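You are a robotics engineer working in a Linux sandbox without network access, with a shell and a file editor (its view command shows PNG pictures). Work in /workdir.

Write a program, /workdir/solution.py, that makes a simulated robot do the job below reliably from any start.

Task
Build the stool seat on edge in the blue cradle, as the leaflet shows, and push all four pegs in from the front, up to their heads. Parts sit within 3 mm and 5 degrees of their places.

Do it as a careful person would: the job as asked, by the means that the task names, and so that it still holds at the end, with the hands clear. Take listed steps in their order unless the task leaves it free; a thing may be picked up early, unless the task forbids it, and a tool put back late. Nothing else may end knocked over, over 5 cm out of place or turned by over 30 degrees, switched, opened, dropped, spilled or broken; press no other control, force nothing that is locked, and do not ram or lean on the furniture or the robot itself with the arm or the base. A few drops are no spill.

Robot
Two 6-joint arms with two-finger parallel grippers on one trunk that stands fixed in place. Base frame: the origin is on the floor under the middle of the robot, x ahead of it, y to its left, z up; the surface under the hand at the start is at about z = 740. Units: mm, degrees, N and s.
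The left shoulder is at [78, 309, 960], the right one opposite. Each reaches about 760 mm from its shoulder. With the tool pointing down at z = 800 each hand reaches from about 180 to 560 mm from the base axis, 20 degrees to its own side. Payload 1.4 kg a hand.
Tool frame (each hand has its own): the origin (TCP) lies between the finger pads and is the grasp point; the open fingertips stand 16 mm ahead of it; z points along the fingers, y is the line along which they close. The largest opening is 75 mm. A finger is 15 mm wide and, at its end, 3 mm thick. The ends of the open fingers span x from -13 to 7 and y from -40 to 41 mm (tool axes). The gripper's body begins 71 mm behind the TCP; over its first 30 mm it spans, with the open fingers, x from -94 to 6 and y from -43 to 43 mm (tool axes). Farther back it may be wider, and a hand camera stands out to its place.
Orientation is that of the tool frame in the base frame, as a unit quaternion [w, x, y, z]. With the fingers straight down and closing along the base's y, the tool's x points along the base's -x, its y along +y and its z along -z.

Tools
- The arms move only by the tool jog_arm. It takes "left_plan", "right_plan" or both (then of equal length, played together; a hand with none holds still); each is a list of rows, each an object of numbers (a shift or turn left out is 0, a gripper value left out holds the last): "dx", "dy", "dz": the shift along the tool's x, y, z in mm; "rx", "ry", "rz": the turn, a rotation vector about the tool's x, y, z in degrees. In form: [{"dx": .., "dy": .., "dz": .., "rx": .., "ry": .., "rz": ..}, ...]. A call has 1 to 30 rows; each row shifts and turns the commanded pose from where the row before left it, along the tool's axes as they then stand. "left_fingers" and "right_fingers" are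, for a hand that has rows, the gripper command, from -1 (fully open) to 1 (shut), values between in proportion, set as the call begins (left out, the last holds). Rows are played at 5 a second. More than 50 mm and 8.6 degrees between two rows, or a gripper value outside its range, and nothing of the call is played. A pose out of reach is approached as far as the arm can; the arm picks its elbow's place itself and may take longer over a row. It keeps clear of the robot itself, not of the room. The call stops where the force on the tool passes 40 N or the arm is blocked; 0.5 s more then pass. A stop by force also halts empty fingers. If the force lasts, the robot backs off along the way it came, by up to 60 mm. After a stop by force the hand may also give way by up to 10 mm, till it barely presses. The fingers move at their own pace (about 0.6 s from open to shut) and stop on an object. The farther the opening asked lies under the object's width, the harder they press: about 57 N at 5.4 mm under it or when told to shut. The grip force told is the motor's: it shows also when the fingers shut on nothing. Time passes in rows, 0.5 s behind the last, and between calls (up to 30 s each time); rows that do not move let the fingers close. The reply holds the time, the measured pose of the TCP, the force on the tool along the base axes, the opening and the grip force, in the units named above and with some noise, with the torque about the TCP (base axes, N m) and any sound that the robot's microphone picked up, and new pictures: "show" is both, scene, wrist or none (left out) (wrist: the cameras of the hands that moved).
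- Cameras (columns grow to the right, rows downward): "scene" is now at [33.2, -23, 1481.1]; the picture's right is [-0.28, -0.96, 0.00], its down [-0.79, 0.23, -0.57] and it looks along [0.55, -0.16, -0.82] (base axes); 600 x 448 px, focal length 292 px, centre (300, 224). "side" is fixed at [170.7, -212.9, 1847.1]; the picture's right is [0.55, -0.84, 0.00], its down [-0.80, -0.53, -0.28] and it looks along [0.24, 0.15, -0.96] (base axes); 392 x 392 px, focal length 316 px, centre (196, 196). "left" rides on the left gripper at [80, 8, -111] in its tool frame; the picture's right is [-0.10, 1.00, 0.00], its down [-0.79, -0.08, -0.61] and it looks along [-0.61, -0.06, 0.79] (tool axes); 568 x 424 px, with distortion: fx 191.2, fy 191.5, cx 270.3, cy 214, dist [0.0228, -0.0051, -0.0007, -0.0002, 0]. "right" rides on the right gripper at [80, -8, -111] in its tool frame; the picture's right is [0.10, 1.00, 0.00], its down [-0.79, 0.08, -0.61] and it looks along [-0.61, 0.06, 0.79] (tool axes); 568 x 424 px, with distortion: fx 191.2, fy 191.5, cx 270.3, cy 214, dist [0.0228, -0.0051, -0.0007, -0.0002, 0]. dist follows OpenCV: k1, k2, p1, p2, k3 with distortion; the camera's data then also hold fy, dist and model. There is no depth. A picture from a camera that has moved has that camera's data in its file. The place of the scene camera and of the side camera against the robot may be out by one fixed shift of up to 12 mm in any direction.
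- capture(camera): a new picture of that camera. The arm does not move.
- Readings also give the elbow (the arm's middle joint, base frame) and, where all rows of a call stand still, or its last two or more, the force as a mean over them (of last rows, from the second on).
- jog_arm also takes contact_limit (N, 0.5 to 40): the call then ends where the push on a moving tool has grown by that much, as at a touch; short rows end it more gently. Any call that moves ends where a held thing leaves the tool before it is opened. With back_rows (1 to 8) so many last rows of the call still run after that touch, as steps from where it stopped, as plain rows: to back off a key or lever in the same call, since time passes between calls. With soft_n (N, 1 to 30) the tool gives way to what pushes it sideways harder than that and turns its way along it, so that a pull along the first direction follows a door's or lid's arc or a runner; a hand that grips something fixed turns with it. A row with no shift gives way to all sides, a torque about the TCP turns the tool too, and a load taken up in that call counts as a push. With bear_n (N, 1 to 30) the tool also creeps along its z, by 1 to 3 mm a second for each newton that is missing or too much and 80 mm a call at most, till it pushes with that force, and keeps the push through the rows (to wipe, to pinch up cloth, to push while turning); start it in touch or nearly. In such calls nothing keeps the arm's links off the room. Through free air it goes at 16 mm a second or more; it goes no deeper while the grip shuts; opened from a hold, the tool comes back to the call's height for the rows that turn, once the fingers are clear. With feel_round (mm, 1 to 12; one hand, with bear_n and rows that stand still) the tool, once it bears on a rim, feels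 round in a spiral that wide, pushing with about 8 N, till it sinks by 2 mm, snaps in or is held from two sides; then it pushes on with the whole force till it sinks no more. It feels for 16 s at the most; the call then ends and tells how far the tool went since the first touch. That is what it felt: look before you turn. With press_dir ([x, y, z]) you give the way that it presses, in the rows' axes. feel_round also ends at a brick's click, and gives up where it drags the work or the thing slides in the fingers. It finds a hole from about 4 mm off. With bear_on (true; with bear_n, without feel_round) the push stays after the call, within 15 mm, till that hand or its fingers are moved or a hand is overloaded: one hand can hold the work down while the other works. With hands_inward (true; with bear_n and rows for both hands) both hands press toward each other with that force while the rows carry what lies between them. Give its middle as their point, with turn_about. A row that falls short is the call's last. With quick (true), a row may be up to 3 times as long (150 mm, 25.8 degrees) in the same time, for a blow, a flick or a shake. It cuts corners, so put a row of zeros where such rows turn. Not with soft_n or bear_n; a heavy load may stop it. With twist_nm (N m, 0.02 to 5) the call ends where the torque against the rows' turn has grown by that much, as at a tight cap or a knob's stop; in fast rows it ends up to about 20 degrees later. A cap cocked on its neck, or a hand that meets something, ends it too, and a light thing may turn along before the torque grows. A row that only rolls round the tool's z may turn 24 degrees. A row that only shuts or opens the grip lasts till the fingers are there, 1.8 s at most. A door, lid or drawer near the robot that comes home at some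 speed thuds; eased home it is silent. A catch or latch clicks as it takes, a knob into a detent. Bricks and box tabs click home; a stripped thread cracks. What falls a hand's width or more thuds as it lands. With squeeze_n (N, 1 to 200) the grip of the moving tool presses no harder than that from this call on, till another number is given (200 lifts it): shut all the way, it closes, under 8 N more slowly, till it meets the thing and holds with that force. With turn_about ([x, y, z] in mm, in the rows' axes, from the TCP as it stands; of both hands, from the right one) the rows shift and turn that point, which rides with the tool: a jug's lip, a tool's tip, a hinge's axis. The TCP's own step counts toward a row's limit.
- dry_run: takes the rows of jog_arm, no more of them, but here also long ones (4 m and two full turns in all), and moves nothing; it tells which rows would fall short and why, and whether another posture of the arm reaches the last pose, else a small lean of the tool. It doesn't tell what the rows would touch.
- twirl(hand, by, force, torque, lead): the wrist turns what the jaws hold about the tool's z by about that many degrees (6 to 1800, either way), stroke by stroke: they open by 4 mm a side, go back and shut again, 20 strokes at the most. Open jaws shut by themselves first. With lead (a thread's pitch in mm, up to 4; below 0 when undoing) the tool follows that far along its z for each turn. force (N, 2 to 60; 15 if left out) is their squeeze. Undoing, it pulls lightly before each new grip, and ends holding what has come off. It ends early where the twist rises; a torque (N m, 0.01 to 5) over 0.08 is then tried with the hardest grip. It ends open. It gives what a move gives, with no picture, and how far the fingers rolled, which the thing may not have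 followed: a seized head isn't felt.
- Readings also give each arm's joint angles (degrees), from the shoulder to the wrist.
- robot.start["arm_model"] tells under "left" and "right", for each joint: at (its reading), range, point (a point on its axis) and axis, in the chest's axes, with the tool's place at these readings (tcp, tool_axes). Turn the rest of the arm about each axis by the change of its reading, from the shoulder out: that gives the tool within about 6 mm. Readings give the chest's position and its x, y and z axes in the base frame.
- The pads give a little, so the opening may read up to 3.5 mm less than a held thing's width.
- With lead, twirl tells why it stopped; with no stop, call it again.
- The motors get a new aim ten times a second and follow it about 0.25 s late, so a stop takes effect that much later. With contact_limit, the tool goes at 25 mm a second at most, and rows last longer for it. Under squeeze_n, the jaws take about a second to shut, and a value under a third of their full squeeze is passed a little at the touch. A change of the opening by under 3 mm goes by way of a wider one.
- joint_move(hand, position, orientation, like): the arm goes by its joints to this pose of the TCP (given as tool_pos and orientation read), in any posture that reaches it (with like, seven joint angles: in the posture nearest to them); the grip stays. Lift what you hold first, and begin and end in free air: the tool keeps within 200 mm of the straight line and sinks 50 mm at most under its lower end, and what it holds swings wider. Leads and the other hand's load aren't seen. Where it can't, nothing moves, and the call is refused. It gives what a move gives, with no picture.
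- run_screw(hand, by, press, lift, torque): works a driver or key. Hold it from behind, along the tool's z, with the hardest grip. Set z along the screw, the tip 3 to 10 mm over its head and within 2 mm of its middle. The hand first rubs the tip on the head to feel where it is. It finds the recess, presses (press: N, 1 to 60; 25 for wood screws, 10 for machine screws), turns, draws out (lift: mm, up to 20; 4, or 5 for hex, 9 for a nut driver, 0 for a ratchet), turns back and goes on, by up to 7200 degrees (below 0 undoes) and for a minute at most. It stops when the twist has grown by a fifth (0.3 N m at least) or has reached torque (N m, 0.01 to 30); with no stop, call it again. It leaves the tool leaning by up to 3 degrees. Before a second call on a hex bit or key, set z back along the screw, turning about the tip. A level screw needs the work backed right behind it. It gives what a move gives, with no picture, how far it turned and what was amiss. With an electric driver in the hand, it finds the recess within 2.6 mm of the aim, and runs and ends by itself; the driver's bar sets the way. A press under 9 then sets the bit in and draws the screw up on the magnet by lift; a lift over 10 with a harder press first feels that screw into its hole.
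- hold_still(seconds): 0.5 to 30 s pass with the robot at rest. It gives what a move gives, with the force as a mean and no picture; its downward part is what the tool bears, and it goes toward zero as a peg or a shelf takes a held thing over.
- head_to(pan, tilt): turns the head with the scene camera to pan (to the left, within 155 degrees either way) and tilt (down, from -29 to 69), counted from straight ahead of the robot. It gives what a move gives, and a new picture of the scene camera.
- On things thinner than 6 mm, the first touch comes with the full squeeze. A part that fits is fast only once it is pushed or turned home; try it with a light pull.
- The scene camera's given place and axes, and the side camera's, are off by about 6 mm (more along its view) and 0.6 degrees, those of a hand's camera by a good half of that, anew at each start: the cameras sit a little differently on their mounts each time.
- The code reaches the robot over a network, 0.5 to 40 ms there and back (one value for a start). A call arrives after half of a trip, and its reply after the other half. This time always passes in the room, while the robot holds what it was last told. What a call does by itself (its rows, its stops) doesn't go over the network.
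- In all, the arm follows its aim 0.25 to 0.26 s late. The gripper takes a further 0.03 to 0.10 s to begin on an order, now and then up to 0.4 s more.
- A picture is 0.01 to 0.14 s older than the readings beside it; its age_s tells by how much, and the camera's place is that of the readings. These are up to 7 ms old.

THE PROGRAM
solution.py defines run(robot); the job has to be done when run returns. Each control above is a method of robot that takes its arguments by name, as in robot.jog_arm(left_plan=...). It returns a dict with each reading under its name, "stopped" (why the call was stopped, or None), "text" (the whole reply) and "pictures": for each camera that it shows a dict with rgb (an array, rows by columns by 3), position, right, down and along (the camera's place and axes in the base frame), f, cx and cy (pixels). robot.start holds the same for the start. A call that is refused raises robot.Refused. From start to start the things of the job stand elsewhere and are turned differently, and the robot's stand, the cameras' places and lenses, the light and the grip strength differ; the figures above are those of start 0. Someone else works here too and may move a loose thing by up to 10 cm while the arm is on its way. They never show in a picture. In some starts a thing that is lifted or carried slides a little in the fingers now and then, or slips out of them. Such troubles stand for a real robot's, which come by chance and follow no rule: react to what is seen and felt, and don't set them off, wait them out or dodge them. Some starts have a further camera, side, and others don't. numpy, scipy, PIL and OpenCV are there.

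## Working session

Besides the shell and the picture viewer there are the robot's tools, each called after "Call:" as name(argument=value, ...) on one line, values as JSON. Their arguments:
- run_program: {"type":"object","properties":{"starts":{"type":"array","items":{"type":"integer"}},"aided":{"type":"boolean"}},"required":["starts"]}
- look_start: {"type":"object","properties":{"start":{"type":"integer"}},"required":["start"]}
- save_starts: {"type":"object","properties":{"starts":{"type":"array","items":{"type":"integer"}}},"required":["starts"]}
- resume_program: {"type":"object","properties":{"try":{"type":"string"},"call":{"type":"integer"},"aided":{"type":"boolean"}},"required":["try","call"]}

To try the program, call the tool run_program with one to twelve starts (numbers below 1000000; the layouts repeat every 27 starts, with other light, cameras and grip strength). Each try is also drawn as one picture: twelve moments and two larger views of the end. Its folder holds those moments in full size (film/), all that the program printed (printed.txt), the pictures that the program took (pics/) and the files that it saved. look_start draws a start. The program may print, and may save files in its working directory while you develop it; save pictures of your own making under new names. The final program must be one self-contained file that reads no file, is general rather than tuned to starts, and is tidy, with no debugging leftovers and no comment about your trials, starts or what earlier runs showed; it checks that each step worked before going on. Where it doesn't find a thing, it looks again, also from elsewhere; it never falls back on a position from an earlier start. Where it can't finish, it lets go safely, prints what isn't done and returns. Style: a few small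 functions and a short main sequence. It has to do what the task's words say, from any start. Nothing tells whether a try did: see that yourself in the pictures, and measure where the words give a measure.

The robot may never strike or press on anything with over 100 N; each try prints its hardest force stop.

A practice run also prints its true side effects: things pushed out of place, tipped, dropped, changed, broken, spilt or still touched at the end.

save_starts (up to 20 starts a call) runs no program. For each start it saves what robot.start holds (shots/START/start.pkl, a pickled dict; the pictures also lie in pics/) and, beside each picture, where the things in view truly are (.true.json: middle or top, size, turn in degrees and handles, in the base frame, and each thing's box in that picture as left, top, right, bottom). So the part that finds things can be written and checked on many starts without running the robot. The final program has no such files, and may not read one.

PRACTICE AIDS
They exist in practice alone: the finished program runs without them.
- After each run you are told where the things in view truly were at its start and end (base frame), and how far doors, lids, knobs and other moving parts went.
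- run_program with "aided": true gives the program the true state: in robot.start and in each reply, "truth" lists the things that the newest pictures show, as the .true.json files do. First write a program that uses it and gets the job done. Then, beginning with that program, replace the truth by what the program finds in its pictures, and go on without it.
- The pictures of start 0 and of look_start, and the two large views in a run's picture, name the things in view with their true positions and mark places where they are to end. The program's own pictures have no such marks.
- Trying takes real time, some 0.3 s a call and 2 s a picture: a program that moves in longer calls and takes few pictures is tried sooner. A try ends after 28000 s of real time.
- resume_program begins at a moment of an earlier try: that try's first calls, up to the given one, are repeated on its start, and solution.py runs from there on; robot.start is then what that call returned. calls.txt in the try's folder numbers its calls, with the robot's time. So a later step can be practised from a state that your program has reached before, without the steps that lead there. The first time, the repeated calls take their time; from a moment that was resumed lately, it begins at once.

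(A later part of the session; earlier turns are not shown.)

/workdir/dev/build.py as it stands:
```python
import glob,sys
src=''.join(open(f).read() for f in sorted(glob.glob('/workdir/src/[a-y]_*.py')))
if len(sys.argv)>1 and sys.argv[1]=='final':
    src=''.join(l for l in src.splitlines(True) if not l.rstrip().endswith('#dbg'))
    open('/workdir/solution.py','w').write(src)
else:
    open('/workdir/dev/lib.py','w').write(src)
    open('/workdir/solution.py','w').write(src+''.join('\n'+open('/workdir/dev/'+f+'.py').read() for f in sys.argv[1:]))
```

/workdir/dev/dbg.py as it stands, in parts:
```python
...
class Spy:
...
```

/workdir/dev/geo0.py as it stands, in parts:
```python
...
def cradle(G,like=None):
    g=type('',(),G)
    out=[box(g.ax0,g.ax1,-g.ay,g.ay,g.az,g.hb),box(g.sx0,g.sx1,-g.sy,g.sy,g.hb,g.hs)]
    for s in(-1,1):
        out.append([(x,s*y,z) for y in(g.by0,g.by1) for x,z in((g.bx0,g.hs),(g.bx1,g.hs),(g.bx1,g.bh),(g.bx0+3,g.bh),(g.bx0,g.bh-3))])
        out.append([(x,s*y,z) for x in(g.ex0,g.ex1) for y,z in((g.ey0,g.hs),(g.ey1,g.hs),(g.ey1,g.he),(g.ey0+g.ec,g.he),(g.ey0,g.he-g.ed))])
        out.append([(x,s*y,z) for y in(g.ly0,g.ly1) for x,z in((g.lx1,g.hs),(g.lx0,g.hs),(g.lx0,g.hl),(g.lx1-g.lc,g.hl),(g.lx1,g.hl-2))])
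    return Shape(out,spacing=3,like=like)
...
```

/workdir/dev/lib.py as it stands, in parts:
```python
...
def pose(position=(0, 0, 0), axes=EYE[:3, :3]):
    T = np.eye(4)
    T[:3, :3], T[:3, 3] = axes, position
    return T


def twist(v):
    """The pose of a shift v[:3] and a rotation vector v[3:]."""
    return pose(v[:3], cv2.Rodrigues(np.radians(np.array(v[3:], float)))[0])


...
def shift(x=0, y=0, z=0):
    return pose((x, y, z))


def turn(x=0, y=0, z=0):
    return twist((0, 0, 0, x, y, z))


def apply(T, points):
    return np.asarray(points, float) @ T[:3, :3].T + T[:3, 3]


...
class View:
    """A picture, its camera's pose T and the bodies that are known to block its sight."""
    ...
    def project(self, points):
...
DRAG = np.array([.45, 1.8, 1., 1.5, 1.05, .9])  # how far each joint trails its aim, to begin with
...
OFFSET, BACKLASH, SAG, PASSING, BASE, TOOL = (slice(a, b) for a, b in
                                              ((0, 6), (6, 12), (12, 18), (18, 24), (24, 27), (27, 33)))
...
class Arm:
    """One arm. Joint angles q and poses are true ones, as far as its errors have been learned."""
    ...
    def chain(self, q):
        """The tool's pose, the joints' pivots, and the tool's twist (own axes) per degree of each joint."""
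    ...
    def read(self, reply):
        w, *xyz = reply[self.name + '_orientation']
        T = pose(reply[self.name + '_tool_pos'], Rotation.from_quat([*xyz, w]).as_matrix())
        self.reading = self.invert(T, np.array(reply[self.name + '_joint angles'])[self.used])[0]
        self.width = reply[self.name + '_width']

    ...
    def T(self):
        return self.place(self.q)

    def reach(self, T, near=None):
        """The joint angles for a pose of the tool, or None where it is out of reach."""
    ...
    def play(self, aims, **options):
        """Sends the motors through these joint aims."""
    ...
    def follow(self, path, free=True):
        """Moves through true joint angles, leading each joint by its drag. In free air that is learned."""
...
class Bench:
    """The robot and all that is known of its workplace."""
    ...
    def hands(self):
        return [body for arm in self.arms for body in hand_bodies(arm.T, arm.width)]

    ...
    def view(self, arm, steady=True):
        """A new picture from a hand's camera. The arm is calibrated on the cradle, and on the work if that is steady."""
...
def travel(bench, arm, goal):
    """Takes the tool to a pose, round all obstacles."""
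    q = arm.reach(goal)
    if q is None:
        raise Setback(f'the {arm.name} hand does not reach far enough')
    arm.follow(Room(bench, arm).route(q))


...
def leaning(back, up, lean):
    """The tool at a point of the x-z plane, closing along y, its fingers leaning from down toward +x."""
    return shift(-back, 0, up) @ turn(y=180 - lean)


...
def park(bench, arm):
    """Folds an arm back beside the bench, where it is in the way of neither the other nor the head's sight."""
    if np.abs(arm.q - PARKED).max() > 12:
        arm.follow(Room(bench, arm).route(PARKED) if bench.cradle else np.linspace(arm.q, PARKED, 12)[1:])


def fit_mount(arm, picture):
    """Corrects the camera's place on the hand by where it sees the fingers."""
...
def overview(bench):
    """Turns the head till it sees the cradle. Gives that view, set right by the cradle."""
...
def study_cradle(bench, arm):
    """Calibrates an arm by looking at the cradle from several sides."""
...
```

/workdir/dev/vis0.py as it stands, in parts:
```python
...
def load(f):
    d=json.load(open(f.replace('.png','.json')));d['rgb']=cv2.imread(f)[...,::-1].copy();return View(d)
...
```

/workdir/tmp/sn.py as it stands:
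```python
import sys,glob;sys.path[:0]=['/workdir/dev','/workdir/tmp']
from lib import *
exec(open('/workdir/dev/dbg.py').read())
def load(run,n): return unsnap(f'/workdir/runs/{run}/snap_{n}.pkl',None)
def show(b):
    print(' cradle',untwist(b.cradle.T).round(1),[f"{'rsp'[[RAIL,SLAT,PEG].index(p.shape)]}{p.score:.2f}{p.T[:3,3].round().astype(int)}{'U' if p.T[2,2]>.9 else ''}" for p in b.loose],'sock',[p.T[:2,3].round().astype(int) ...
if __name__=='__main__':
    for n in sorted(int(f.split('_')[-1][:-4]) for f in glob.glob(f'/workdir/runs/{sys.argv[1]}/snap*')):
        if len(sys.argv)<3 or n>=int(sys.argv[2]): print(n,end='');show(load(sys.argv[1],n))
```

Call:
run_program(starts=[0])

```text
start 0: the program ran to its end; ended at 226 s after 198 calls; force stops 0; side effects: none; picture: runs/034_start0/film.png
truly, at the start (base frame, mm): seat slat middle [456.0, 206.0, 859.0], turned -95.0 degrees; seat slat middle [535.0, 198.0, 859.0], turned -95.0 degrees; seat slat middle [615.0, 191.0, 859.0], turned -95.0 degrees; mortised rail middle [489.0, -402.0, 764.0], turned 7.0 degrees; square peg middle [476.0, 93.0, 756.0], turned -95.0 degrees; square peg middle [431.0, -338.0, 756.0], turned -83.0 degrees; mortised rail middle [477.0, -496.0, 764.0], turned 17.0 degrees; square peg middle [575.0, 84.0, 756.0], turned -95.0 degrees; square peg middle [531.0, -327.0, 756.0], turned -83.0 degrees; seat cradle middle [507.0, -120.0, 770.0], turned -90.0 degrees; parts board middle [488.0, -397.0, 744.0], turned -83.0 degrees; parts board middle [531.0, 153.0, 759.0], turned -95.0 degrees
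truly, at the end (base frame, mm): seat slat middle [456.0, 206.0, 859.0], turned -95.0 degrees; seat slat middle [535.0, 198.0, 859.0], turned -95.0 degrees; seat slat middle [615.0, 191.0, 859.0], turned -95.0 degrees; mortised rail middle [489.0, -402.0, 764.0], turned 7.0 degrees; square peg middle [476.0, 93.0, 756.0], turned -95.0 degrees; square peg middle [431.0, -338.0, 756.0], turned -83.0 degrees; mortised rail middle [477.0, -496.0, 764.0], turned 17.0 degrees; square peg middle [575.0, 84.0, 756.0], turned -95.0 degrees; square peg middle [531.0, -327.0, 756.0], turned -83.0 degrees; seat cradle middle [507.0, -120.0, 770.0], turned -90.0 degrees; parts board middle [531.0, 153.0, 759.0], turned -95.0 degrees; seat leaflet middle [800.0, -94.0, 873.0], turned -90.0 degrees; parts board middle [488.0, -397.0, 744.0], turned -83.0 degrees
far [ 41.29  41.75  87.79  -9.28 127.19  20.09]
```

```bash
cd /workdir; python3 - <<'E'
import pickle,numpy as np
np.set_printoptions(suppress=True,precision=3,linewidth=220)
o=pickle.load(open('runs/034_start0/ramp.pkl','rb'))
for x in o[:15]: print(x['raw'],x['q'].round(2),x['p'],x['o'],x['f'])
np.set_printoptions(suppress=True,precision=2,linewidth=220)
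for i in range(15,len(o),15):
    S=o[i:i+15];n,j,s,_=S[0]['tag']
    q=np.array([x['raw'] for x in S]);a=np.array([x['aim'] for x in S])
    print(n,'J',j+1,s,'lead0 %.2f'%((a-q)[0,j]*s),np.diff(q[:,j])*s,'oth',np.abs(np.delete(q-q[0],j,1)).max(0))
E
```

```text
[ 41.3  41.8  87.8  -9.3 127.2  20.1] [ 41.27  41.73  87.87  -9.39 127.08  20.11] [560.7, 21.7, 902.8] [0.547, 0.005, 0.837, 0.004] [1.8, -0.1, 3.3]
[ 41.3  41.8  87.8  -9.3 127.2  20.1] [ 41.31  41.78  87.82  -9.33 127.2   20.1 ] [560.6, 21.7, 902.6] [0.547, 0.005, 0.837, 0.003] [0.7, -0.2, 3.5]
[ 41.3  41.8  87.8  -9.3 127.2  20.1] [ 41.32  41.79  87.86  -9.37 127.21  20.1 ] [560.5, 21.7, 902.4] [0.547, 0.005, 0.837, 0.003] [1.5, 0.5, 2.9]
[ 41.3  41.8  87.8  -9.3 127.2  20.1] [ 41.3   41.75  87.9   -9.38 127.19  20.09] [560.5, 21.5, 902.5] [0.547, 0.005, 0.837, 0.003] [0.7, -0.2, 3.8]
[ 41.3  41.8  87.8  -9.3 127.2  20.1] [ 41.34  41.8   87.85  -9.33 127.32  20.08] [560.4, 21.5, 902.3] [0.547, 0.005, 0.837, 0.002] [-0.2, -0.4, 3.6]
[ 41.3  41.8  87.8  -9.3 127.2  20.1] [ 41.35  41.83  87.84  -9.35 127.32  20.08] [560.4, 21.6, 902.1] [0.547, 0.005, 0.837, 0.002] [0.1, 0.0, 3.6]
[ 41.3  41.8  87.9  -9.3 127.2  20.1] [ 41.32  41.81  87.86  -9.23 127.1   20.11] [560.1, 21.8, 901.7] [0.546, 0.004, 0.838, 0.003] [0.5, -0.1, 4.1]
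[ 41.3  41.8  87.9  -9.3 127.2  20.1] [ 41.37  41.87  87.77  -9.12 127.29  20.21] [560.0, 21.8, 901.5] [0.546, 0.005, 0.838, 0.002] [0.7, -0.1, 3.9]
[ 41.3  41.8  87.9  -9.3 127.2  20.1] [ 41.38  41.88  87.81  -9.16 127.3   20.22] [559.9, 21.8, 901.3] [0.546, 0.005, 0.838, 0.002] [1.3, -0.1, 3.2]
[ 41.3  41.9  87.9  -9.3 127.2  20.1] [ 41.35  41.81  87.98  -9.34 127.12  20.12] [559.8, 21.8, 901.2] [0.546, 0.004, 0.838, 0.003] [0.9, 0.2, 4.0]
[ 41.3  41.9  87.9  -9.3 127.2  20.1] [ 41.37  41.91  87.82  -9.23 127.23  20.1 ] [560.0, 21.9, 901.1] [0.546, 0.004, 0.838, 0.002] [0.7, -0.2, 2.7]
[ 41.3  41.9  87.9  -9.3 127.2  20.1] [ 41.38  41.91  87.86  -9.27 127.24  20.1 ] [559.9, 21.9, 900.9] [0.546, 0.004, 0.838, 0.002] [0.5, 0.5, 3.3]
[ 41.3  41.9  87.9  -9.3 127.2  20.1] [ 41.36  41.86  87.98  -9.4  127.13  20.13] [559.8, 21.9, 900.8] [0.546, 0.004, 0.838, 0.003] [-0.2, -0.7, 4.2]
[ 41.3  41.9  88.   -9.3 127.2  20.1] [ 41.39  41.91  87.93  -9.34 127.25  20.11] [559.7, 21.9, 900.6] [0.546, 0.004, 0.838, 0.002] [1.1, 0.1, 3.8]
[ 41.3  41.9  88.   -9.3 127.2  20.1] [ 41.37  41.89  87.92  -9.19 127.2   20.17] [559.6, 21.7, 900.5] [0.545, 0.004, 0.838, 0.002] [0.6, -0.1, 3.0]
far J 1 1 lead0 0.18 [-0.1  0.1  0.1  0.1  0.1  0.1  0.1  0.   0.2  0.   0.2  0.   0.1  0.1] oth [0.1 0.5 0.7 0.  0. ]
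far J 1 -1 lead0 0.30 [ 0.1 -0.  -0.  -0.   0.2 -0.  -0.   0.1  0.2 -0.   0.2 -0.   0.2 -0. ] oth [0.1 0.  0.  0.1 0.1]
far J 2 1 lead0 1.34 [0.  0.  0.  0.1 0.1 0.  0.  0.1 0.  0.  0.4 0.  0.1 0.2] oth [0.1 0.1 0.1 0.  0. ]
far J 2 -1 lead0 2.38 [ 0.1  0.3 -0.   0.1  0.1  0.1  0.1  0.2  0.2 -0.   0.1  0.2 -0.   0.1] oth [0.  0.1 0.  0.  0. ]
far J 3 1 lead0 0.69 [0.  0.1 0.2 0.2 0.1 0.2 0.3 0.  0.  0.  0.  0.1 0.1 0.2] oth [0.  0.4 0.1 0.1 0. ]
far J 3 -1 lead0 1.41 [-0.  -0.  -0.   0.1  0.1  0.2 -0.  -0.   0.1  0.3 -0.   0.1 -0.   0.4] oth [0.1 0.1 0.1 0.  0. ]
far J 4 1 lead0 1.58 [0.1 0.  0.  0.3 0.  0.  0.  0.3 0.1 0.8 0.  0.  0.  0. ] oth [0.1 0.2 0.4 0.  0.1]
far J 4 -1 lead0 1.72 [ 0.4  0.4  0.3 -0.   0.1 -0.  -0.   0.1 -0.  -0.   0.2  0.1  0.1 -0. ] oth [0.1 0.1 0.1 0.  0. ]
far J 5 1 lead0 1.00 [0.2 0.1 0.  0.  0.1 0.2 0.2 0.2 0.2 0.1 0.  0.  0.2 0.1] oth [0.1 0.2 0.  0.4 0.1]
far J 5 -1 lead0 1.42 [ 0.5  0.2 -0.  -0.  -0.   0.2  0.1 -0.   0.2  0.1  0.1 -0.   0.3 -0. ] oth [0.1 0.  0.1 0.1 0.3]
far J 6 1 lead0 0.69 [0.3 0.1 0.1 0.  0.1 0.1 0.  0.1 0.1 0.2 0.1 0.2 0.1 0. ] oth [0.1 0.  0.1 0.  0.3]
far J 6 -1 lead0 1.37 [ 0.3 -0.   0.3 -0.  -0.   0.2  0.1  0.1 -0.   0.2  0.1 -0.   0.1  0.2] oth [0.1 0.1 0.1 0.  0. ]
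```

```bash
cd /workdir; export OMP_NUM_THREADS=1 OPENBLAS_NUM_THREADS=1; python3 - <<'E'
import sys;sys.path[:0]=['tmp']
from sn import *
for r in ('032_start54','032_start55','032_start56','032_start59','032_start62','032_start63'):
    n=max(int(f.split('_')[-1][:-4]) for f in glob.glob(f'/workdir/runs/{r}/snap*'))
    b=load(r,n)
    for a in b.arms: print(r,a.name[0],'bl',a.errors[BACKLASH],'sag',a.errors[SAG],'drag',a.drag)
E
cat > dev/x11.py <<'E'
def run(robot):
    robot=Spy(robot);b=Bench(robot);a=b.arms[1];out=[]
    fit_mount(a,robot.start['pictures']['right'])
    for x in b.arms: park(b,x)
    overview(b);study_cradle(b,a)
    travel(b,a,b.cradle.T@shift(-40,-30,130)@turn(z=15)@leaning(0,0,40));b.view(a);print(a.q)
    for j in range(6):
        d=np.eye(6)[j];D=DRAG[j]
        a.play([a.aim+d*k*D for k in (1,2,2,2)]+[a.aim+d*(2*D+1)]*2)
        a0=a.aim.copy()
        for k,u in enumerate([0,-D*.6,-D*1.2,-1.8*D,-2*D-.2,-2*D-.45,-2*D-.7,-2*D-1,-2*D-1.5,-D-1.5]):
            r=robot.jog_arm(right_plan=[{}]) if 0 else None
            a.play([a0+d*u]*2)
            r=robot.jog_arm(right_plan=[{}],show='wrist');a.read(r);p=r['pictures']['right']
            out.append(dict(j=j,u=u,aim=a.aim.copy(),raw=np.array(r['right_joint angles'])[a.used],q=a.reading.copy(),pic={k:v for k,v in p.items()},T=a.T,mount=a.mount,J=a.chain(a.q)[2],cr=b.cradle.T,hands=[T for s,T in b.hands()]))
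        a.play([a0-d*(D+1)]*2)
    for o in out: o['pic']['rgb']=cv2.imencode('.png',o['pic']['rgb'])[1]
    pickle.dump(out,open('bl.pkl','wb'))
E
python3 dev/build.py dbg x11
```

```text
032_start54 l bl [-0.16 -0.06 -0.02 -0.   -0.05 -0.06] sag [ 0.   -0.59 -0.46 -0.5  -0.33  0.01] drag [0.51 1.34 1.08 1.04 0.76 0.63]
032_start54 r bl [-0.17 -0.11 -0.01 -0.02 -0.1  -0.08] sag [ 0.   -0.85  1.76 -0.55  1.35 -0.04] drag [0.39 1.15 1.1  1.32 1.11 1.03]
032_start55 l bl [-0.13 -0.05  0.   -0.01 -0.07 -0.1 ] sag [ 0.    0.18 -0.18  0.08 -0.09 -0.01] drag [0.61 1.3  1.27 1.26 0.75 1.01]
032_start55 r bl [-0.21 -0.15  0.05 -0.04  0.03 -0.11] sag [ 0.   -0.14  0.81  0.8   0.69  0.06] drag [0.58 1.42 1.08 1.43 1.02 0.77]
032_start56 l bl [-0.18 -0.04 -0.04 -0.04 -0.12 -0.03] sag [ 0.   -0.08 -0.94 -0.14  0.1   0.  ] drag [0.62 1.42 1.07 1.07 0.9  1.  ]
032_start56 r bl [-0.25 -0.15  0.   -0.07 -0.23 -0.12] sag [-0.    0.7   4.24 -0.88 -0.35 -0.01] drag [0.46 1.41 1.   1.29 1.01 1.  ]
032_start59 l bl [-0.16 -0.04 -0.05 -0.07 -0.07 -0.07] sag [ 0.   -0.78 -0.28  0.06  0.02 -0.01] drag [0.52 1.34 0.84 1.05 1.13 0.96]
032_start59 r bl [-0.25  0.    0.01  0.08 -0.04 -0.05] sag [ 0.    1.33 -0.34 -1.13 -0.15 -0.  ] drag [0.44 1.2  0.93 1.62 1.09 0.7 ]
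032_start62 l bl [-0.19 -0.09  0.03 -0.06 -0.03 -0.1 ] sag [-0.   -0.34 -0.09  0.13 -0.13 -0.03] drag [0.46 1.11 1.07 1.34 0.82 0.8 ]
032_start62 r bl [-0.13 -0.11  0.02  0.04 -0.06 -0.  ] sag [ 0.   -1.34  3.18  1.    0.05  0.04] drag [0.42 1.4  0.83 0.94 1.16 0.84]
032_start63 l bl [-0.16 -0.02 -0.   -0.05 -0.01 -0.09] sag [-0.   -0.53 -0.42  0.55  0.62  0.02] drag [0.43 1.53 1.09 1.35 1.06 0.98]
032_start63 r bl [-0.26 -0.03 -0.06 -0.06 -0.08 -0.12] sag [ 0.    0.33  1.18 -0.02 -0.58  0.02] drag [0.59 1.47 0.98 1.45 1.1  1.04]
```

Call:
run_program(starts=[0])

```text
start 0: the program ran to its end; ended at 154 s after 145 calls; force stops 0; side effects: none; picture: runs/035_start0/film.png
truly, at the start (base frame, mm): seat slat middle [456.0, 206.0, 859.0], turned -95.0 degrees; seat slat middle [535.0, 198.0, 859.0], turned -95.0 degrees; seat slat middle [615.0, 191.0, 859.0], turned -95.0 degrees; mortised rail middle [489.0, -402.0, 764.0], turned 7.0 degrees; square peg middle [476.0, 93.0, 756.0], turned -95.0 degrees; square peg middle [431.0, -338.0, 756.0], turned -83.0 degrees; mortised rail middle [477.0, -496.0, 764.0], turned 17.0 degrees; square peg middle [575.0, 84.0, 756.0], turned -95.0 degrees; square peg middle [531.0, -327.0, 756.0], turned -83.0 degrees; seat cradle middle [507.0, -120.0, 770.0], turned -90.0 degrees; parts board middle [488.0, -397.0, 744.0], turned -83.0 degrees; parts board middle [531.0, 153.0, 759.0], turned -95.0 degrees
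truly, at the end (base frame, mm): seat slat middle [456.0, 206.0, 859.0], turned -95.0 degrees; seat slat middle [535.0, 198.0, 859.0], turned -95.0 degrees; seat slat middle [615.0, 191.0, 859.0], turned -95.0 degrees; mortised rail middle [489.0, -402.0, 764.0], turned 7.0 degrees; square peg middle [476.0, 93.0, 756.0], turned -95.0 degrees; square peg middle [431.0, -338.0, 756.0], turned -83.0 degrees; mortised rail middle [477.0, -496.0, 764.0], turned 17.0 degrees; square peg middle [575.0, 84.0, 756.0], turned -95.0 degrees; square peg middle [531.0, -327.0, 756.0], turned -83.0 degrees; seat cradle middle [507.0, -120.0, 770.0], turned -90.0 degrees; parts board middle [488.0, -397.0, 744.0], turned -83.0 degrees; seat leaflet middle [800.0, -94.0, 873.0], turned -90.0 degrees; parts board middle [531.0, 153.0, 759.0], turned -95.0 degrees
[ 21.64  17.37 119.79   3.87  94.4    4.92]
```

```bash
cd /workdir; export OMP_NUM_THREADS=1 OPENBLAS_NUM_THREADS=1; cat > tmp/bl.py <<'E'
import sys;sys.path[:0]=['tmp']
from sn import *
o=pickle.load(open('runs/035_start0/bl.pkl','rb'))
for x in o: x['pic']['rgb']=cv2.imdecode(x['pic']['rgb'],1)
print({k:v for k,v in o[0]['pic'].items() if k!='rgb'})
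def gray(x): return cv2.cvtColor(x['pic']['rgb'],cv2.COLOR_RGB2GRAY)
for j in range(6):
    S=o[10*j:10*j+10];x0=S[0];v=View(x0['pic']);v.T=x0['T']@x0['mount']
    g0=gray(x0);P=cv2.goodFeaturesToTrack(g0,600,.005,6)[:,0]
    rays=v.rays(P.astype(float));eye=v.T[:3,3];X=eye+rays*((752-eye[2])/rays[:,2])[:,None]
    l=apply(inv(x0['cr']),X)
    ok=(rays[:,2]<-.2)&(np.abs(l[:,1])<420)&(l[:,0]<170)&(l[:,0]>-170)&(P[:,1]<200)
    P,X=P[ok],X[ok]
    def pix(d):
        w=View.__new__(View);w.__dict__.update(v.__dict__);w.T=x0['T']@twist(x0['J']@d)@x0['mount'];return w.project(X)
    G=np.array([(pix(np.eye(6)[k]*.1)-pix(np.zeros(6))).ravel()*10 for k in range(6)]).T
    print('J',j+1,len(P))
    for x in S:
        Q,st,_=cv2.calcOpticalFlowPyrLK(g0,gray(x),P,None,winSize=(13,13))
        dq=x['q']-x0['q'];dr=x['raw']-x0['raw']
        other=np.where(np.arange(6)==j,0,dr)
        y=(Q-P).ravel()-G@other;g=G[:,j];w=np.ones(len(y))
        for _ in range(10):
            t=(w*g)@y/((w*g)@g);w=1/(1+((y-t*g)/.2)**2)
        print('  u %.2f lead %.2f  read %.2f (%.1f) true %.2f  diff %.2f'%(x['u'],(x['aim']-x['q'])[j],dq[j],dr[j],t,t-dr[j]),other)
E
python3 tmp/bl.py
```

```text
{'position': array([ 339.8, -189.9,  901.3]), 'right': array([-0.37,  0.92, -0.12]), 'down': array([0.16, 0.19, 0.97]), 'along': array([ 0.91,  0.34, -0.22]), 'f': 191.2, 'cx': 270.3, 'cy': 214.0, 'fy': 191.5, 'dist': array([ 0.02, -0.01, -0.  , -0.  ,  0.  ]), 'model': 'radial', 'age_s': 0.035}
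J 1 171
  u 0.00 lead 0.32  read 0.00 (0.0) true 0.00  diff 0.00 [0. 0. 0. 0. 0. 0.]
  u -0.27 lead 0.14  read -0.08 (-0.1) true 0.04  diff 0.14 [ 0.   0.   0.   0.  -0.1 -0.1]
  u -0.54 lead 0.00  read -0.22 (-0.2) true -0.03  diff 0.17 [ 0.  -0.1 -0.1  0.  -0.1 -0.1]
  u -0.81 lead -0.19  read -0.30 (-0.4) true 0.02  diff 0.42 [ 0.  -0.1 -0.1  0.  -0.1 -0.1]
  u -1.10 lead -0.30  read -0.48 (-0.5) true -0.10  diff 0.40 [ 0.  -0.1 -0.2  0.1 -0.1 -0.1]
  u -1.35 lead -0.30  read -0.73 (-0.8) true -0.46  diff 0.34 [ 0.  -0.1 -0.2  0.  -0.1 -0.2]
  u -1.60 lead -0.20  read -1.08 (-1.1) true -0.67  diff 0.43 [ 0.  -0.2 -0.2  0.1 -0.1 -0.2]
  u -1.90 lead -0.24  read -1.33 (-1.3) true -1.03  diff 0.27 [ 0.  -0.2 -0.2  0.  -0.1 -0.2]
  u -2.40 lead -0.31  read -1.77 (-1.7) true -1.42  diff 0.28 [ 0.  -0.2 -0.2  0.1 -0.1 -0.1]
  u -1.95 lead 0.03  read -1.66 (-1.7) true -1.45  diff 0.25 [ 0.  -0.2 -0.3  0.1 -0.2 -0.2]
J 2 165
  u 0.00 lead 1.60  read 0.00 (0.0) true 0.00  diff 0.00 [0. 0. 0. 0. 0. 0.]
  u -1.08 lead 0.54  read -0.02 (-0.1) true -0.02  diff 0.08 [ 0.   0.   0.   0.   0.  -0.1]
  u -2.16 lead -0.49  read -0.07 (-0.1) true 0.08  diff 0.18 [ 0.   0.  -0.1  0.   0.  -0.1]
  u -3.24 lead -1.56  read -0.08 (-0.2) true 0.04  diff 0.24 [ 0.   0.  -0.1  0.   0.  -0.1]
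  u -3.80 lead -1.45  read -0.75 (-0.8) true -0.63  diff 0.17 [ 0.   0.  -0.1  0.   0.  -0.1]
  u -4.05 lead -1.70  read -0.75 (-0.9) true -0.77  diff 0.13 [ 0.   0.  -0.1  0.   0.  -0.1]
  u -4.30 lead -1.61  read -1.09 (-1.1) true -0.92  diff 0.18 [ 0.1  0.  -0.2  0.   0.1 -0.1]
  u -4.60 lead -1.43  read -1.57 (-1.6) true -1.48  diff 0.12 [ 0.   0.  -0.2  0.   0.  -0.1]
  u -5.10 lead -1.45  read -2.06 (-2.1) true -1.98  diff 0.12 [ 0.   0.  -0.2  0.   0.  -0.1]
  u -3.30 lead 0.26  read -1.97 (-2.0) true -1.99  diff 0.01 [ 0.   0.  -0.2  0.   0.  -0.1]
J 3 165
  u 0.00 lead 0.83  read 0.00 (0.0) true 0.00  diff 0.00 [0. 0. 0. 0. 0. 0.]
  u -0.60 lead 0.23  read -0.00 (0.0) true 0.02  diff 0.02 [0. 0. 0. 0. 0. 0.]
  u -1.20 lead -0.29  read -0.08 (-0.1) true 0.02  diff 0.12 [0.1 0.  0.  0.  0.1 0. ]
  u -1.80 lead -0.83  read -0.13 (-0.1) true -0.08  diff 0.02 [0.  0.1 0.  0.  0.  0. ]
  u -2.20 lead -1.13  read -0.23 (-0.2) true -0.11  diff 0.09 [0.1 0.1 0.  0.  0.1 0. ]
  u -2.45 lead -1.18  read -0.44 (-0.4) true -0.34  diff 0.06 [0.  0.1 0.  0.  0.  0. ]
  u -2.70 lead -1.33  read -0.53 (-0.6) true -0.51  diff 0.09 [0.1 0.1 0.  0.  0.  0. ]
  u -3.00 lead -1.30  read -0.87 (-0.9) true -0.84  diff 0.06 [0.1 0.1 0.  0.  0.  0. ]
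  u -3.50 lead -1.22  read -1.45 (-1.5) true -1.56  diff -0.06 [ 0.1  0.1  0.   0.   0.  -0.1]
  u -2.50 lead -0.25  read -1.42 (-1.5) true -1.58  diff -0.08 [ 0.1  0.1  0.   0.   0.1 -0.1]
J 4 158
  u 0.00 lead 1.86  read 0.00 (0.0) true 0.00  diff 0.00 [0. 0. 0. 0. 0. 0.]
  u -0.90 lead 0.95  read 0.01 (0.1) true 0.03  diff -0.07 [-0.1  0.   0.   0.   0.   0. ]
  u -1.80 lead 0.08  read -0.02 (0.0) true 0.04  diff 0.04 [0. 0. 0. 0. 0. 0.]
  u -2.70 lead -0.83  read -0.01 (0.0) true 0.04  diff 0.04 [0. 0. 0. 0. 0. 0.]
  u -3.20 lead -1.33  read -0.01 (0.0) true 0.04  diff 0.04 [0. 0. 0. 0. 0. 0.]
  u -3.45 lead -1.57  read -0.03 (0.0) true 0.04  diff 0.04 [0. 0. 0. 0. 0. 0.]
  u -3.70 lead -0.96  read -0.88 (-0.7) true -0.64  diff 0.06 [-0.1  0.   0.   0.   0.   0. ]
  u -4.00 lead -1.23  read -0.91 (-0.7) true -0.63  diff 0.07 [-0.1  0.   0.   0.   0.   0. ]
  u -4.50 lead -1.17  read -1.47 (-1.4) true -1.27  diff 0.13 [-0.1  0.   0.   0.   0.   0. ]
  u -3.00 lead 0.20  read -1.35 (-1.3) true -1.30  diff -0.00 [0. 0. 0. 0. 0. 0.]
J 5 191
  u 0.00 lead 0.99  read 0.00 (0.0) true 0.00  diff 0.00 [0. 0. 0. 0. 0. 0.]
  u -0.63 lead 0.33  read 0.02 (-0.1) true -0.07  diff 0.03 [ 0.  -0.1  0.  -0.1  0.   0. ]
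  u -1.26 lead -0.31  read 0.03 (-0.1) true 0.12  diff 0.22 [ 0.1  0.   0.  -0.1  0.   0. ]
  u -1.89 lead -0.78  read -0.12 (-0.3) true -0.03  diff 0.27 [ 0.   0.   0.  -0.1  0.   0. ]
  u -2.30 lead -0.94  read -0.37 (-0.4) true -0.10  diff 0.30 [ 0.  -0.1  0.1 -0.1  0.   0. ]
  u -2.55 lead -1.22  read -0.34 (-0.4) true 0.02  diff 0.42 [ 0.1  0.   0.1 -0.1  0.   0. ]
  u -2.80 lead -0.69  read -1.13 (-1.1) true -0.89  diff 0.21 [ 0.   0.   0.1 -0.1  0.   0. ]
  u -3.10 lead -0.85  read -1.26 (-1.4) true -1.22  diff 0.18 [-0.1  0.   0.1 -0.1  0.   0. ]
  u -3.60 lead -0.87  read -1.75 (-1.8) true -1.48  diff 0.32 [ 0.   0.   0.1 -0.1  0.   0. ]
  u -2.55 lead -0.05  read -1.51 (-1.6) true -1.46  diff 0.14 [ 0.   0.   0.1 -0.1  0.   0. ]
J 6 178
  u 0.00 lead 0.83  read 0.00 (0.0) true 0.00  diff 0.00 [0. 0. 0. 0. 0. 0.]
  u -0.54 lead 0.38  read -0.09 (-0.1) true 0.01  diff 0.11 [0. 0. 0. 0. 0. 0.]
  u -1.08 lead -0.01  read -0.25 (-0.1) true 0.08  diff 0.18 [0.1 0.  0.  0.  0.  0. ]
  u -1.62 lead -0.58  read -0.21 (-0.1) true -0.00  diff 0.10 [0. 0. 0. 0. 0. 0.]
  u -2.00 lead -0.95  read -0.22 (-0.2) true -0.10  diff 0.10 [-0.1  0.   0.   0.  -0.1  0. ]
  u -2.25 lead -1.15  read -0.27 (-0.2) true 0.01  diff 0.21 [0.1 0.  0.  0.  0.  0. ]
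  u -2.50 lead -1.25  read -0.42 (-0.3) true -0.18  diff 0.12 [0. 0. 0. 0. 0. 0.]
  u -2.80 lead -0.92  read -1.06 (-1.0) true -0.86  diff 0.14 [0. 0. 0. 0. 0. 0.]
  u -3.30 lead -0.83  read -1.64 (-1.6) true -1.45  diff 0.15 [0. 0. 0. 0. 0. 0.]
  u -2.40 lead -0.08  read -1.49 (-1.5) true -1.47  diff 0.03 [0. 0. 0. 0. 0. 0.]
```

```bash
cd /workdir; cat > dev/x10.py <<'E'
def run(robot):
    robot=Spy(robot);a=Arm(robot,'right');out=[]
    def go(T): a.follow(np.linspace(a.q,a.reach(T),8)[1:])
    def rec(tag): out.append(dict(tag=tag,aim=a.aim.copy(),q=a.reading.copy(),raw=np.array(robot.last['right_joint angles'])[a.used],p=robot.last['right_tool_pos'],o=robot.last['right_orientation'],f=robot.last['right_ft_force'],m=robot.last['right_torque'],t=robot.last['t'],text=robot.last['text'],J=a.chain(a.reading)[2],T=a.chain(a.reading)[0]))
    go(pose((400,-200,1000))@leaning(0,0,40))
    T=pose((480,-200,900))@leaning(0,0,66)
    go(shift(z=60)@T);go(T)
    for j in (1,2):
        d=np.eye(6)[j];c=a.reading.copy()
        a.play([c-d*.6]*3)
        for k in range(24):
            a.play([c+d*(-.6+.05*k)]*25);rec((j,k))
        a.play([c]*3)
    print(robot.last['text'])
    pickle.dump(out,open('ramp.pkl','wb'))
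E
python3 dev/build.py dbg x10
```

```text
(no output)
```

Call:
run_program(starts=[0])

```text
start 0: the program ran to its end; ended at 278 s after 55 calls; force stops 0; side effects: none; picture: runs/036_start0/film.png
truly, at the start (base frame, mm): seat slat middle [456.0, 206.0, 859.0], turned -95.0 degrees; seat slat middle [535.0, 198.0, 859.0], turned -95.0 degrees; seat slat middle [615.0, 191.0, 859.0], turned -95.0 degrees; mortised rail middle [489.0, -402.0, 764.0], turned 7.0 degrees; square peg middle [476.0, 93.0, 756.0], turned -95.0 degrees; square peg middle [431.0, -338.0, 756.0], turned -83.0 degrees; mortised rail middle [477.0, -496.0, 764.0], turned 17.0 degrees; square peg middle [575.0, 84.0, 756.0], turned -95.0 degrees; square peg middle [531.0, -327.0, 756.0], turned -83.0 degrees; seat cradle middle [507.0, -120.0, 770.0], turned -90.0 degrees; parts board middle [488.0, -397.0, 744.0], turned -83.0 degrees; parts board middle [531.0, 153.0, 759.0], turned -95.0 degrees
truly, at the end (base frame, mm): seat slat middle [456.0, 206.0, 859.0], turned -95.0 degrees; seat slat middle [535.0, 198.0, 859.0], turned -95.0 degrees; seat slat middle [615.0, 191.0, 859.0], turned -95.0 degrees; mortised rail middle [489.0, -402.0, 764.0], turned 7.0 degrees; square peg middle [476.0, 93.0, 756.0], turned -95.0 degrees; square peg middle [431.0, -338.0, 756.0], turned -83.0 degrees; mortised rail middle [477.0, -496.0, 764.0], turned 17.0 degrees; square peg middle [575.0, 84.0, 756.0], turned -95.0 degrees; square peg middle [531.0, -327.0, 756.0], turned -83.0 degrees; seat cradle middle [507.0, -120.0, 770.0], turned -90.0 degrees; parts board middle [488.0, -397.0, 744.0], turned -83.0 degrees; seat leaflet middle [800.0, -94.0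, 873.0], turned -90.0 degrees; parts board middle [531.0, 153.0, 759.0], turned -95.0 degrees
t: 278.1
left_tool_pos: [287.6, 431.0, 995.6]
left_orientation: [-0.001, -0.004, 1.0, 0.001]
left_ft_force: [0.5, -0.1, 0.3]
left_mean force: [-0.15, 0.14, 0.05]
left_torque: [-0.04, -0.01, -0.02]
left_width: 75.1
left_gripper_force: 0.0
left_joint angles: [-25.8, 6.5, 0.0, 94.2, 79.3, 90.1, -25.2]
left_elbow: [105.5, 320.7, 1223.3]
right_tool_pos: [480.1, -198.8, 903.5]
right_orientation: [0.545, 0.0, 0.838, 0.0]
right_ft_force: [-0.5, -0.6, -0.6]
right_mean force: [0.2, -0.49, -0.99]
right_torque: [-0.02, -0.01, -0.01]
right_width: 75.1
right_gripper_force: 0.2
right_joint angles: [19.5, 8.3, 0.0, 140.6, -33.8, 107.7, 8.1]
right_elbow: [113.7, -284.1, 1221.6]
right joints allow a turn about the tool's z of: [110.0, -130.0]
chest position: [0.2, 0.0, 960.0]
chest axes: [[1.0, 0.0, 0.0], [0.0, 1.0, 0.0], [0.0, 0.0, 1.0]]
head pan, tilt: [-16.2, 54.9]
```

```bash
cd /workdir; python3 - <<'E'
import pickle,numpy as np
np.set_printoptions(suppress=True,precision=2,linewidth=220)
o=pickle.load(open('runs/036_start0/ramp.pkl','rb'))
K=np.array([40,40,40,5,5,5])
for x in o:
    R=x['T'][:3,:3];J=x['J']
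    tau=(np.array(x['f'])@R)@np.degrees(J[:3])/1000+(np.array(x['m'])@R)@J[3:]
    print(x['tag'],x['raw'],(x['aim']-x['q'])[x['tag'][0]].round(2),x['f'],x['m'],-np.degrees(tau/K))
E
```

```text
(1, 0) [ 19.5   8.8 140.9 -34.1 107.7   8.1] -0.49 [2.3, 1.1, -3.4] [0.02, -0.04, 0.07] [-0.43 -1.7  -0.56 -2.93  3.16 -0.43]
(1, 1) [ 19.5   8.8 140.9 -34.1 107.7   8.1] -0.31 [2.0, 0.6, -2.8] [0.0, -0.03, 0.02] [-0.1  -1.42 -0.48 -2.51  1.54 -0.21]
(1, 2) [ 19.5   8.7 140.9 -34.1 107.7   8.1] -0.26 [1.5, 0.1, -2.3] [-0.03, -0.03, 0.01] [ 0.14 -1.19 -0.52 -2.54  0.35  0.31]
(1, 3) [ 19.5   8.7 140.8 -34.1 107.7   8.1] -0.21 [1.2, 0.0, -1.9] [0.0, -0.02, 0.03] [ 0.13 -0.99 -0.46 -2.18  0.48  0.14]
(1, 4) [ 19.5   8.7 140.8 -34.1 107.7   8.1] -0.14 [0.7, 1.3, -2.2] [0.01, -0.04, 0.0] [-0.68 -1.14 -0.6  -2.65  2.79 -0.76]
(1, 5) [ 19.4   8.7 140.8 -34.1 107.7   8.1] -0.07 [1.6, 0.8, -0.7] [0.0, 0.0, -0.02] [-0.22 -0.26  0.44  1.29  1.17 -0.5 ]
(1, 6) [ 19.4   8.6 140.8 -34.1 107.7   8.1] -0.0 [1.2, 0.6, -1.1] [0.0, -0.03, 0.04] [-0.24 -0.49  0.07  0.02  1.52 -0.12]
(1, 7) [ 19.4   8.6 140.8 -34.1 107.7   8.1] 0.08 [1.1, 1.2, -0.3] [-0.03, -0.01, 0.0] [-0.56 -0.06  0.5   1.63  1.98 -0.29]
(1, 8) [ 19.5   8.6 140.8 -34.1 107.7   8.1] 0.14 [0.6, 0.6, -0.3] [0.02, 0.01, 0.03] [-0.32 -0.12  0.19  0.53  1.51 -0.37]
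(1, 9) [ 19.5   8.6 140.8 -34.1 107.7   8.1] 0.19 [1.2, 0.4, 0.1] [0.03, 0.0, 0.04] [-0.12  0.18  0.65  2.36  1.07 -0.33]
(1, 10) [ 19.5   8.6 140.8 -34.1 107.7   8.1] 0.27 [0.3, 0.2, -0.5] [0.01, 0.01, 0.02] [-0.11 -0.27 -0.11 -0.62  0.7  -0.11]
(1, 11) [ 19.4   8.6 140.8 -34.1 107.7   8.1] 0.33 [-0.3, 0.3, -0.7] [0.01, -0.04, -0.01] [-0.21 -0.37 -0.4  -1.37  0.65 -0.3 ]
(1, 12) [ 19.4   8.6 140.8 -34.1 107.7   8.1] 0.38 [1.0, 0.3, -1.3] [0.02, -0.01, -0.02] [-0.01 -0.65 -0.19 -1.02  0.54 -0.45]
(1, 13) [ 19.5   8.6 140.8 -34.1 107.7   8.1] 0.42 [0.2, -1.1, 0.0] [0.02, -0.01, 0.01] [ 0.68  0.01 -0.06 -0.1  -1.93  0.39]
(1, 14) [ 19.5   8.6 140.8 -34.1 107.7   8.1] 0.47 [-0.2, 0.3, -0.4] [-0.01, 0.02, 0.02] [-0.24 -0.27 -0.28 -1.28  0.88  0.05]
(1, 15) [ 19.5   8.6 140.8 -34.1 107.7   8.1] 0.52 [0.5, 0.0, 0.6] [0.0, -0.02, -0.02] [ 0.1   0.42  0.56  2.3  -0.46 -0.09]
(1, 16) [ 19.5   8.6 140.9 -34.1 107.7   8.1] 0.56 [-1.1, 0.3, 0.1] [0.04, 0.0, 0.0] [-0.34 -0.   -0.36 -1.13  0.92 -0.57]
(1, 17) [ 19.5   8.6 140.9 -34.1 107.7   8.1] 0.59 [-0.1, 0.4, 0.1] [0.0, 0.01, 0.02] [-0.28  0.05  0.06  0.18  0.97 -0.11]
(1, 18) [ 19.5   8.6 140.9 -34.1 107.7   8.1] 0.64 [0.1, -0.6, 0.9] [0.01, 0.04, -0.01] [ 0.39  0.47  0.38  1.43 -1.34  0.15]
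(1, 19) [ 19.4   8.6 140.9 -34.1 107.7   8.1] 0.65 [-0.4, 1.2, 1.8] [-0.02, 0.07, -0.03] [-0.73  0.95  0.86  3.19  1.65 -0.54]
(1, 20) [ 19.5   8.6 140.8 -34.1 107.7   8.1] 0.69 [-1.4, -1.1, -0.5] [0.0, -0.06, 0.0] [ 0.46 -0.35 -0.96 -3.16 -1.81  0.55]
(1, 21) [ 19.5   8.7 140.8 -34.1 107.7   8.1] 0.74 [-0.8, -1.1, 0.8] [0.07, -0.04, 0.01] [ 0.53  0.46 -0.    0.68 -1.74 -0.13]
(1, 22) [ 19.5   8.7 140.8 -34.  107.7   8.1] 0.79 [-1.5, -1.1, -0.5] [0.03, -0.06, 0.0] [ 0.44 -0.35 -0.99 -3.19 -1.66  0.24]
(1, 23) [ 19.5   8.7 140.7 -34.  107.7   8.1] 0.83 [-0.8, -0.4, -0.6] [0.05, -0.06, 0.01] [ 0.11 -0.32 -0.62 -1.91 -0.24 -0.27]
(2, 0) [ 19.5   8.6 140.6 -34.  107.7   8.1] -0.48 [-0.2, 0.3, -2.8] [0.02, -0.09, -0.01] [-0.2  -1.52 -1.4  -5.31  1.05 -0.4 ]
(2, 1) [ 19.5   8.6 140.5 -34.  107.7   8.1] -0.32 [0.4, 1.0, -1.8] [0.04, -0.06, -0.02] [-0.52 -0.9  -0.53 -2.06  2.09 -1.02]
(2, 2) [ 19.5   8.6 140.4 -34.  107.7   8.1] -0.33 [-1.0, -1.2, -1.6] [0.03, -0.06, 0.01] [ 0.56 -0.95 -1.37 -4.93 -1.6   0.34]
(2, 3) [ 19.5   8.5 140.4 -34.  107.7   8.1] -0.16 [-0.4, -0.6, -2.2] [0.0, -0.1, 0.01] [ 0.29 -1.21 -1.3  -4.73 -0.64  0.35]
(2, 4) [ 19.5   8.5 140.3 -33.9 107.7   8.1] -0.09 [-1.0, -0.5, -1.0] [0.05, -0.06, 0.0] [ 0.16 -0.57 -0.93 -3.14 -0.42 -0.27]
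(2, 5) [ 19.5   8.5 140.3 -33.9 107.7   8.1] 0.03 [0.7, -1.3, -1.3] [0.05, -0.08, 0.01] [ 0.87 -0.62 -0.46 -1.48 -2.09  0.18]
(2, 6) [ 19.5   8.5 140.3 -33.9 107.7   8.1] 0.09 [1.3, -0.4, -1.0] [-0.02, -0.01, 0.0] [ 0.43 -0.5  -0.03 -0.47 -0.87  0.41]
(2, 7) [ 19.5   8.5 140.3 -33.9 107.7   8.1] 0.13 [-0.2, 0.0, -0.4] [0.0, -0.02, 0.03] [-0.07 -0.22 -0.27 -0.97  0.4   0.14]
(2, 8) [ 19.5   8.5 140.3 -33.9 107.7   8.1] 0.16 [0.2, -0.5, -0.2] [-0.02, 0.02, -0.01] [ 0.35 -0.15 -0.13 -0.7  -1.1   0.42]
(2, 9) [ 19.5   8.5 140.3 -33.9 107.7   8.1] 0.19 [-0.5, -0.8, -0.2] [0.02, -0.04, 0.03] [ 0.37 -0.11 -0.38 -1.1  -1.04  0.33]
(2, 10) [ 19.6   8.4 140.3 -33.9 107.7   8.1] 0.24 [1.3, 0.6, -0.9] [0.04, -0.04, 0.01] [-0.19 -0.34  0.24  0.83  1.31 -0.67]
(2, 11) [ 19.6   8.4 140.3 -33.9 107.7   8.1] 0.26 [0.0, -0.4, -0.4] [0.05, -0.02, 0.02] [ 0.21 -0.2  -0.22 -0.7  -0.27 -0.23]
(2, 12) [ 19.5   8.4 140.4 -33.9 107.7   8.1] 0.28 [0.6, 0.6, 0.4] [-0.01, 0.0, -0.01] [-0.26  0.29  0.56  2.06  0.79 -0.24]
(2, 13) [ 19.5   8.4 140.4 -33.9 107.7   8.1] 0.29 [1.7, 0.6, -0.6] [-0.02, -0.04, 0.03] [-0.16 -0.17  0.54  1.87  1.12  0.05]
(2, 14) [ 19.5   8.4 140.4 -33.9 107.7   8.1] 0.33 [0.4, 0.9, 0.0] [-0.01, 0.04, 0.0] [-0.48 -0.    0.25  0.6   1.65 -0.35]
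(2, 15) [ 19.5   8.4 140.5 -33.9 107.7   8.1] 0.27 [1.7, 0.7, 0.0] [-0.06, 0.04, 0.02] [-0.2   0.06  0.75  2.25  1.02  0.37]
(2, 16) [ 19.5   8.4 140.5 -34.  107.7   8.1] 0.27 [1.1, 0.2, -0.2] [0.0, 0.06, 0.01] [ 0.03 -0.11  0.31  0.66  0.43 -0.06]
(2, 17) [ 19.4   8.4 140.5 -33.9 107.6   8.1] 0.46 [0.4, -0.1, -1.7] [0.03, -0.06, 0.01] [ 0.1  -0.88 -0.65 -2.47  0.25 -0.22]
(2, 18) [ 19.4   8.4 140.5 -33.9 107.6   8.1] 0.51 [0.8, 0.8, -0.5] [0.05, -0.08, -0.03] [-0.32 -0.08  0.33  1.57  1.26 -1.06]
(2, 19) [ 19.4   8.4 140.5 -33.9 107.6   8.2] 0.53 [0.8, 0.5, -1.3] [0.01, -0.06, 0.02] [-0.21 -0.6  -0.19 -0.74  1.24 -0.26]
(2, 20) [ 19.5   8.4 140.5 -33.8 107.7   8.1] 0.58 [0.1, -0.5, -1.9] [0.02, -0.08, 0.01] [ 0.3  -1.   -0.93 -3.39 -0.48  0.09]
(2, 21) [ 19.5   8.4 140.6 -33.8 107.7   8.1] 0.58 [0.1, 0.2, -0.1] [0.03, -0.08, 0.04] [-0.16  0.08  0.14  1.01  0.8  -0.23]
(2, 22) [ 19.5   8.4 140.6 -33.8 107.7   8.1] 0.64 [0.0, 0.6, -0.9] [-0.01, -0.06, 0.02] [-0.39 -0.44 -0.31 -1.07  1.39 -0.11]
(2, 23) [ 19.5   8.3 140.6 -33.8 107.7   8.1] 0.69 [1.3, 0.7, 0.6] [0.03, -0.03, 0.01] [-0.25  0.53  1.04  4.1   1.15 -0.62]
```

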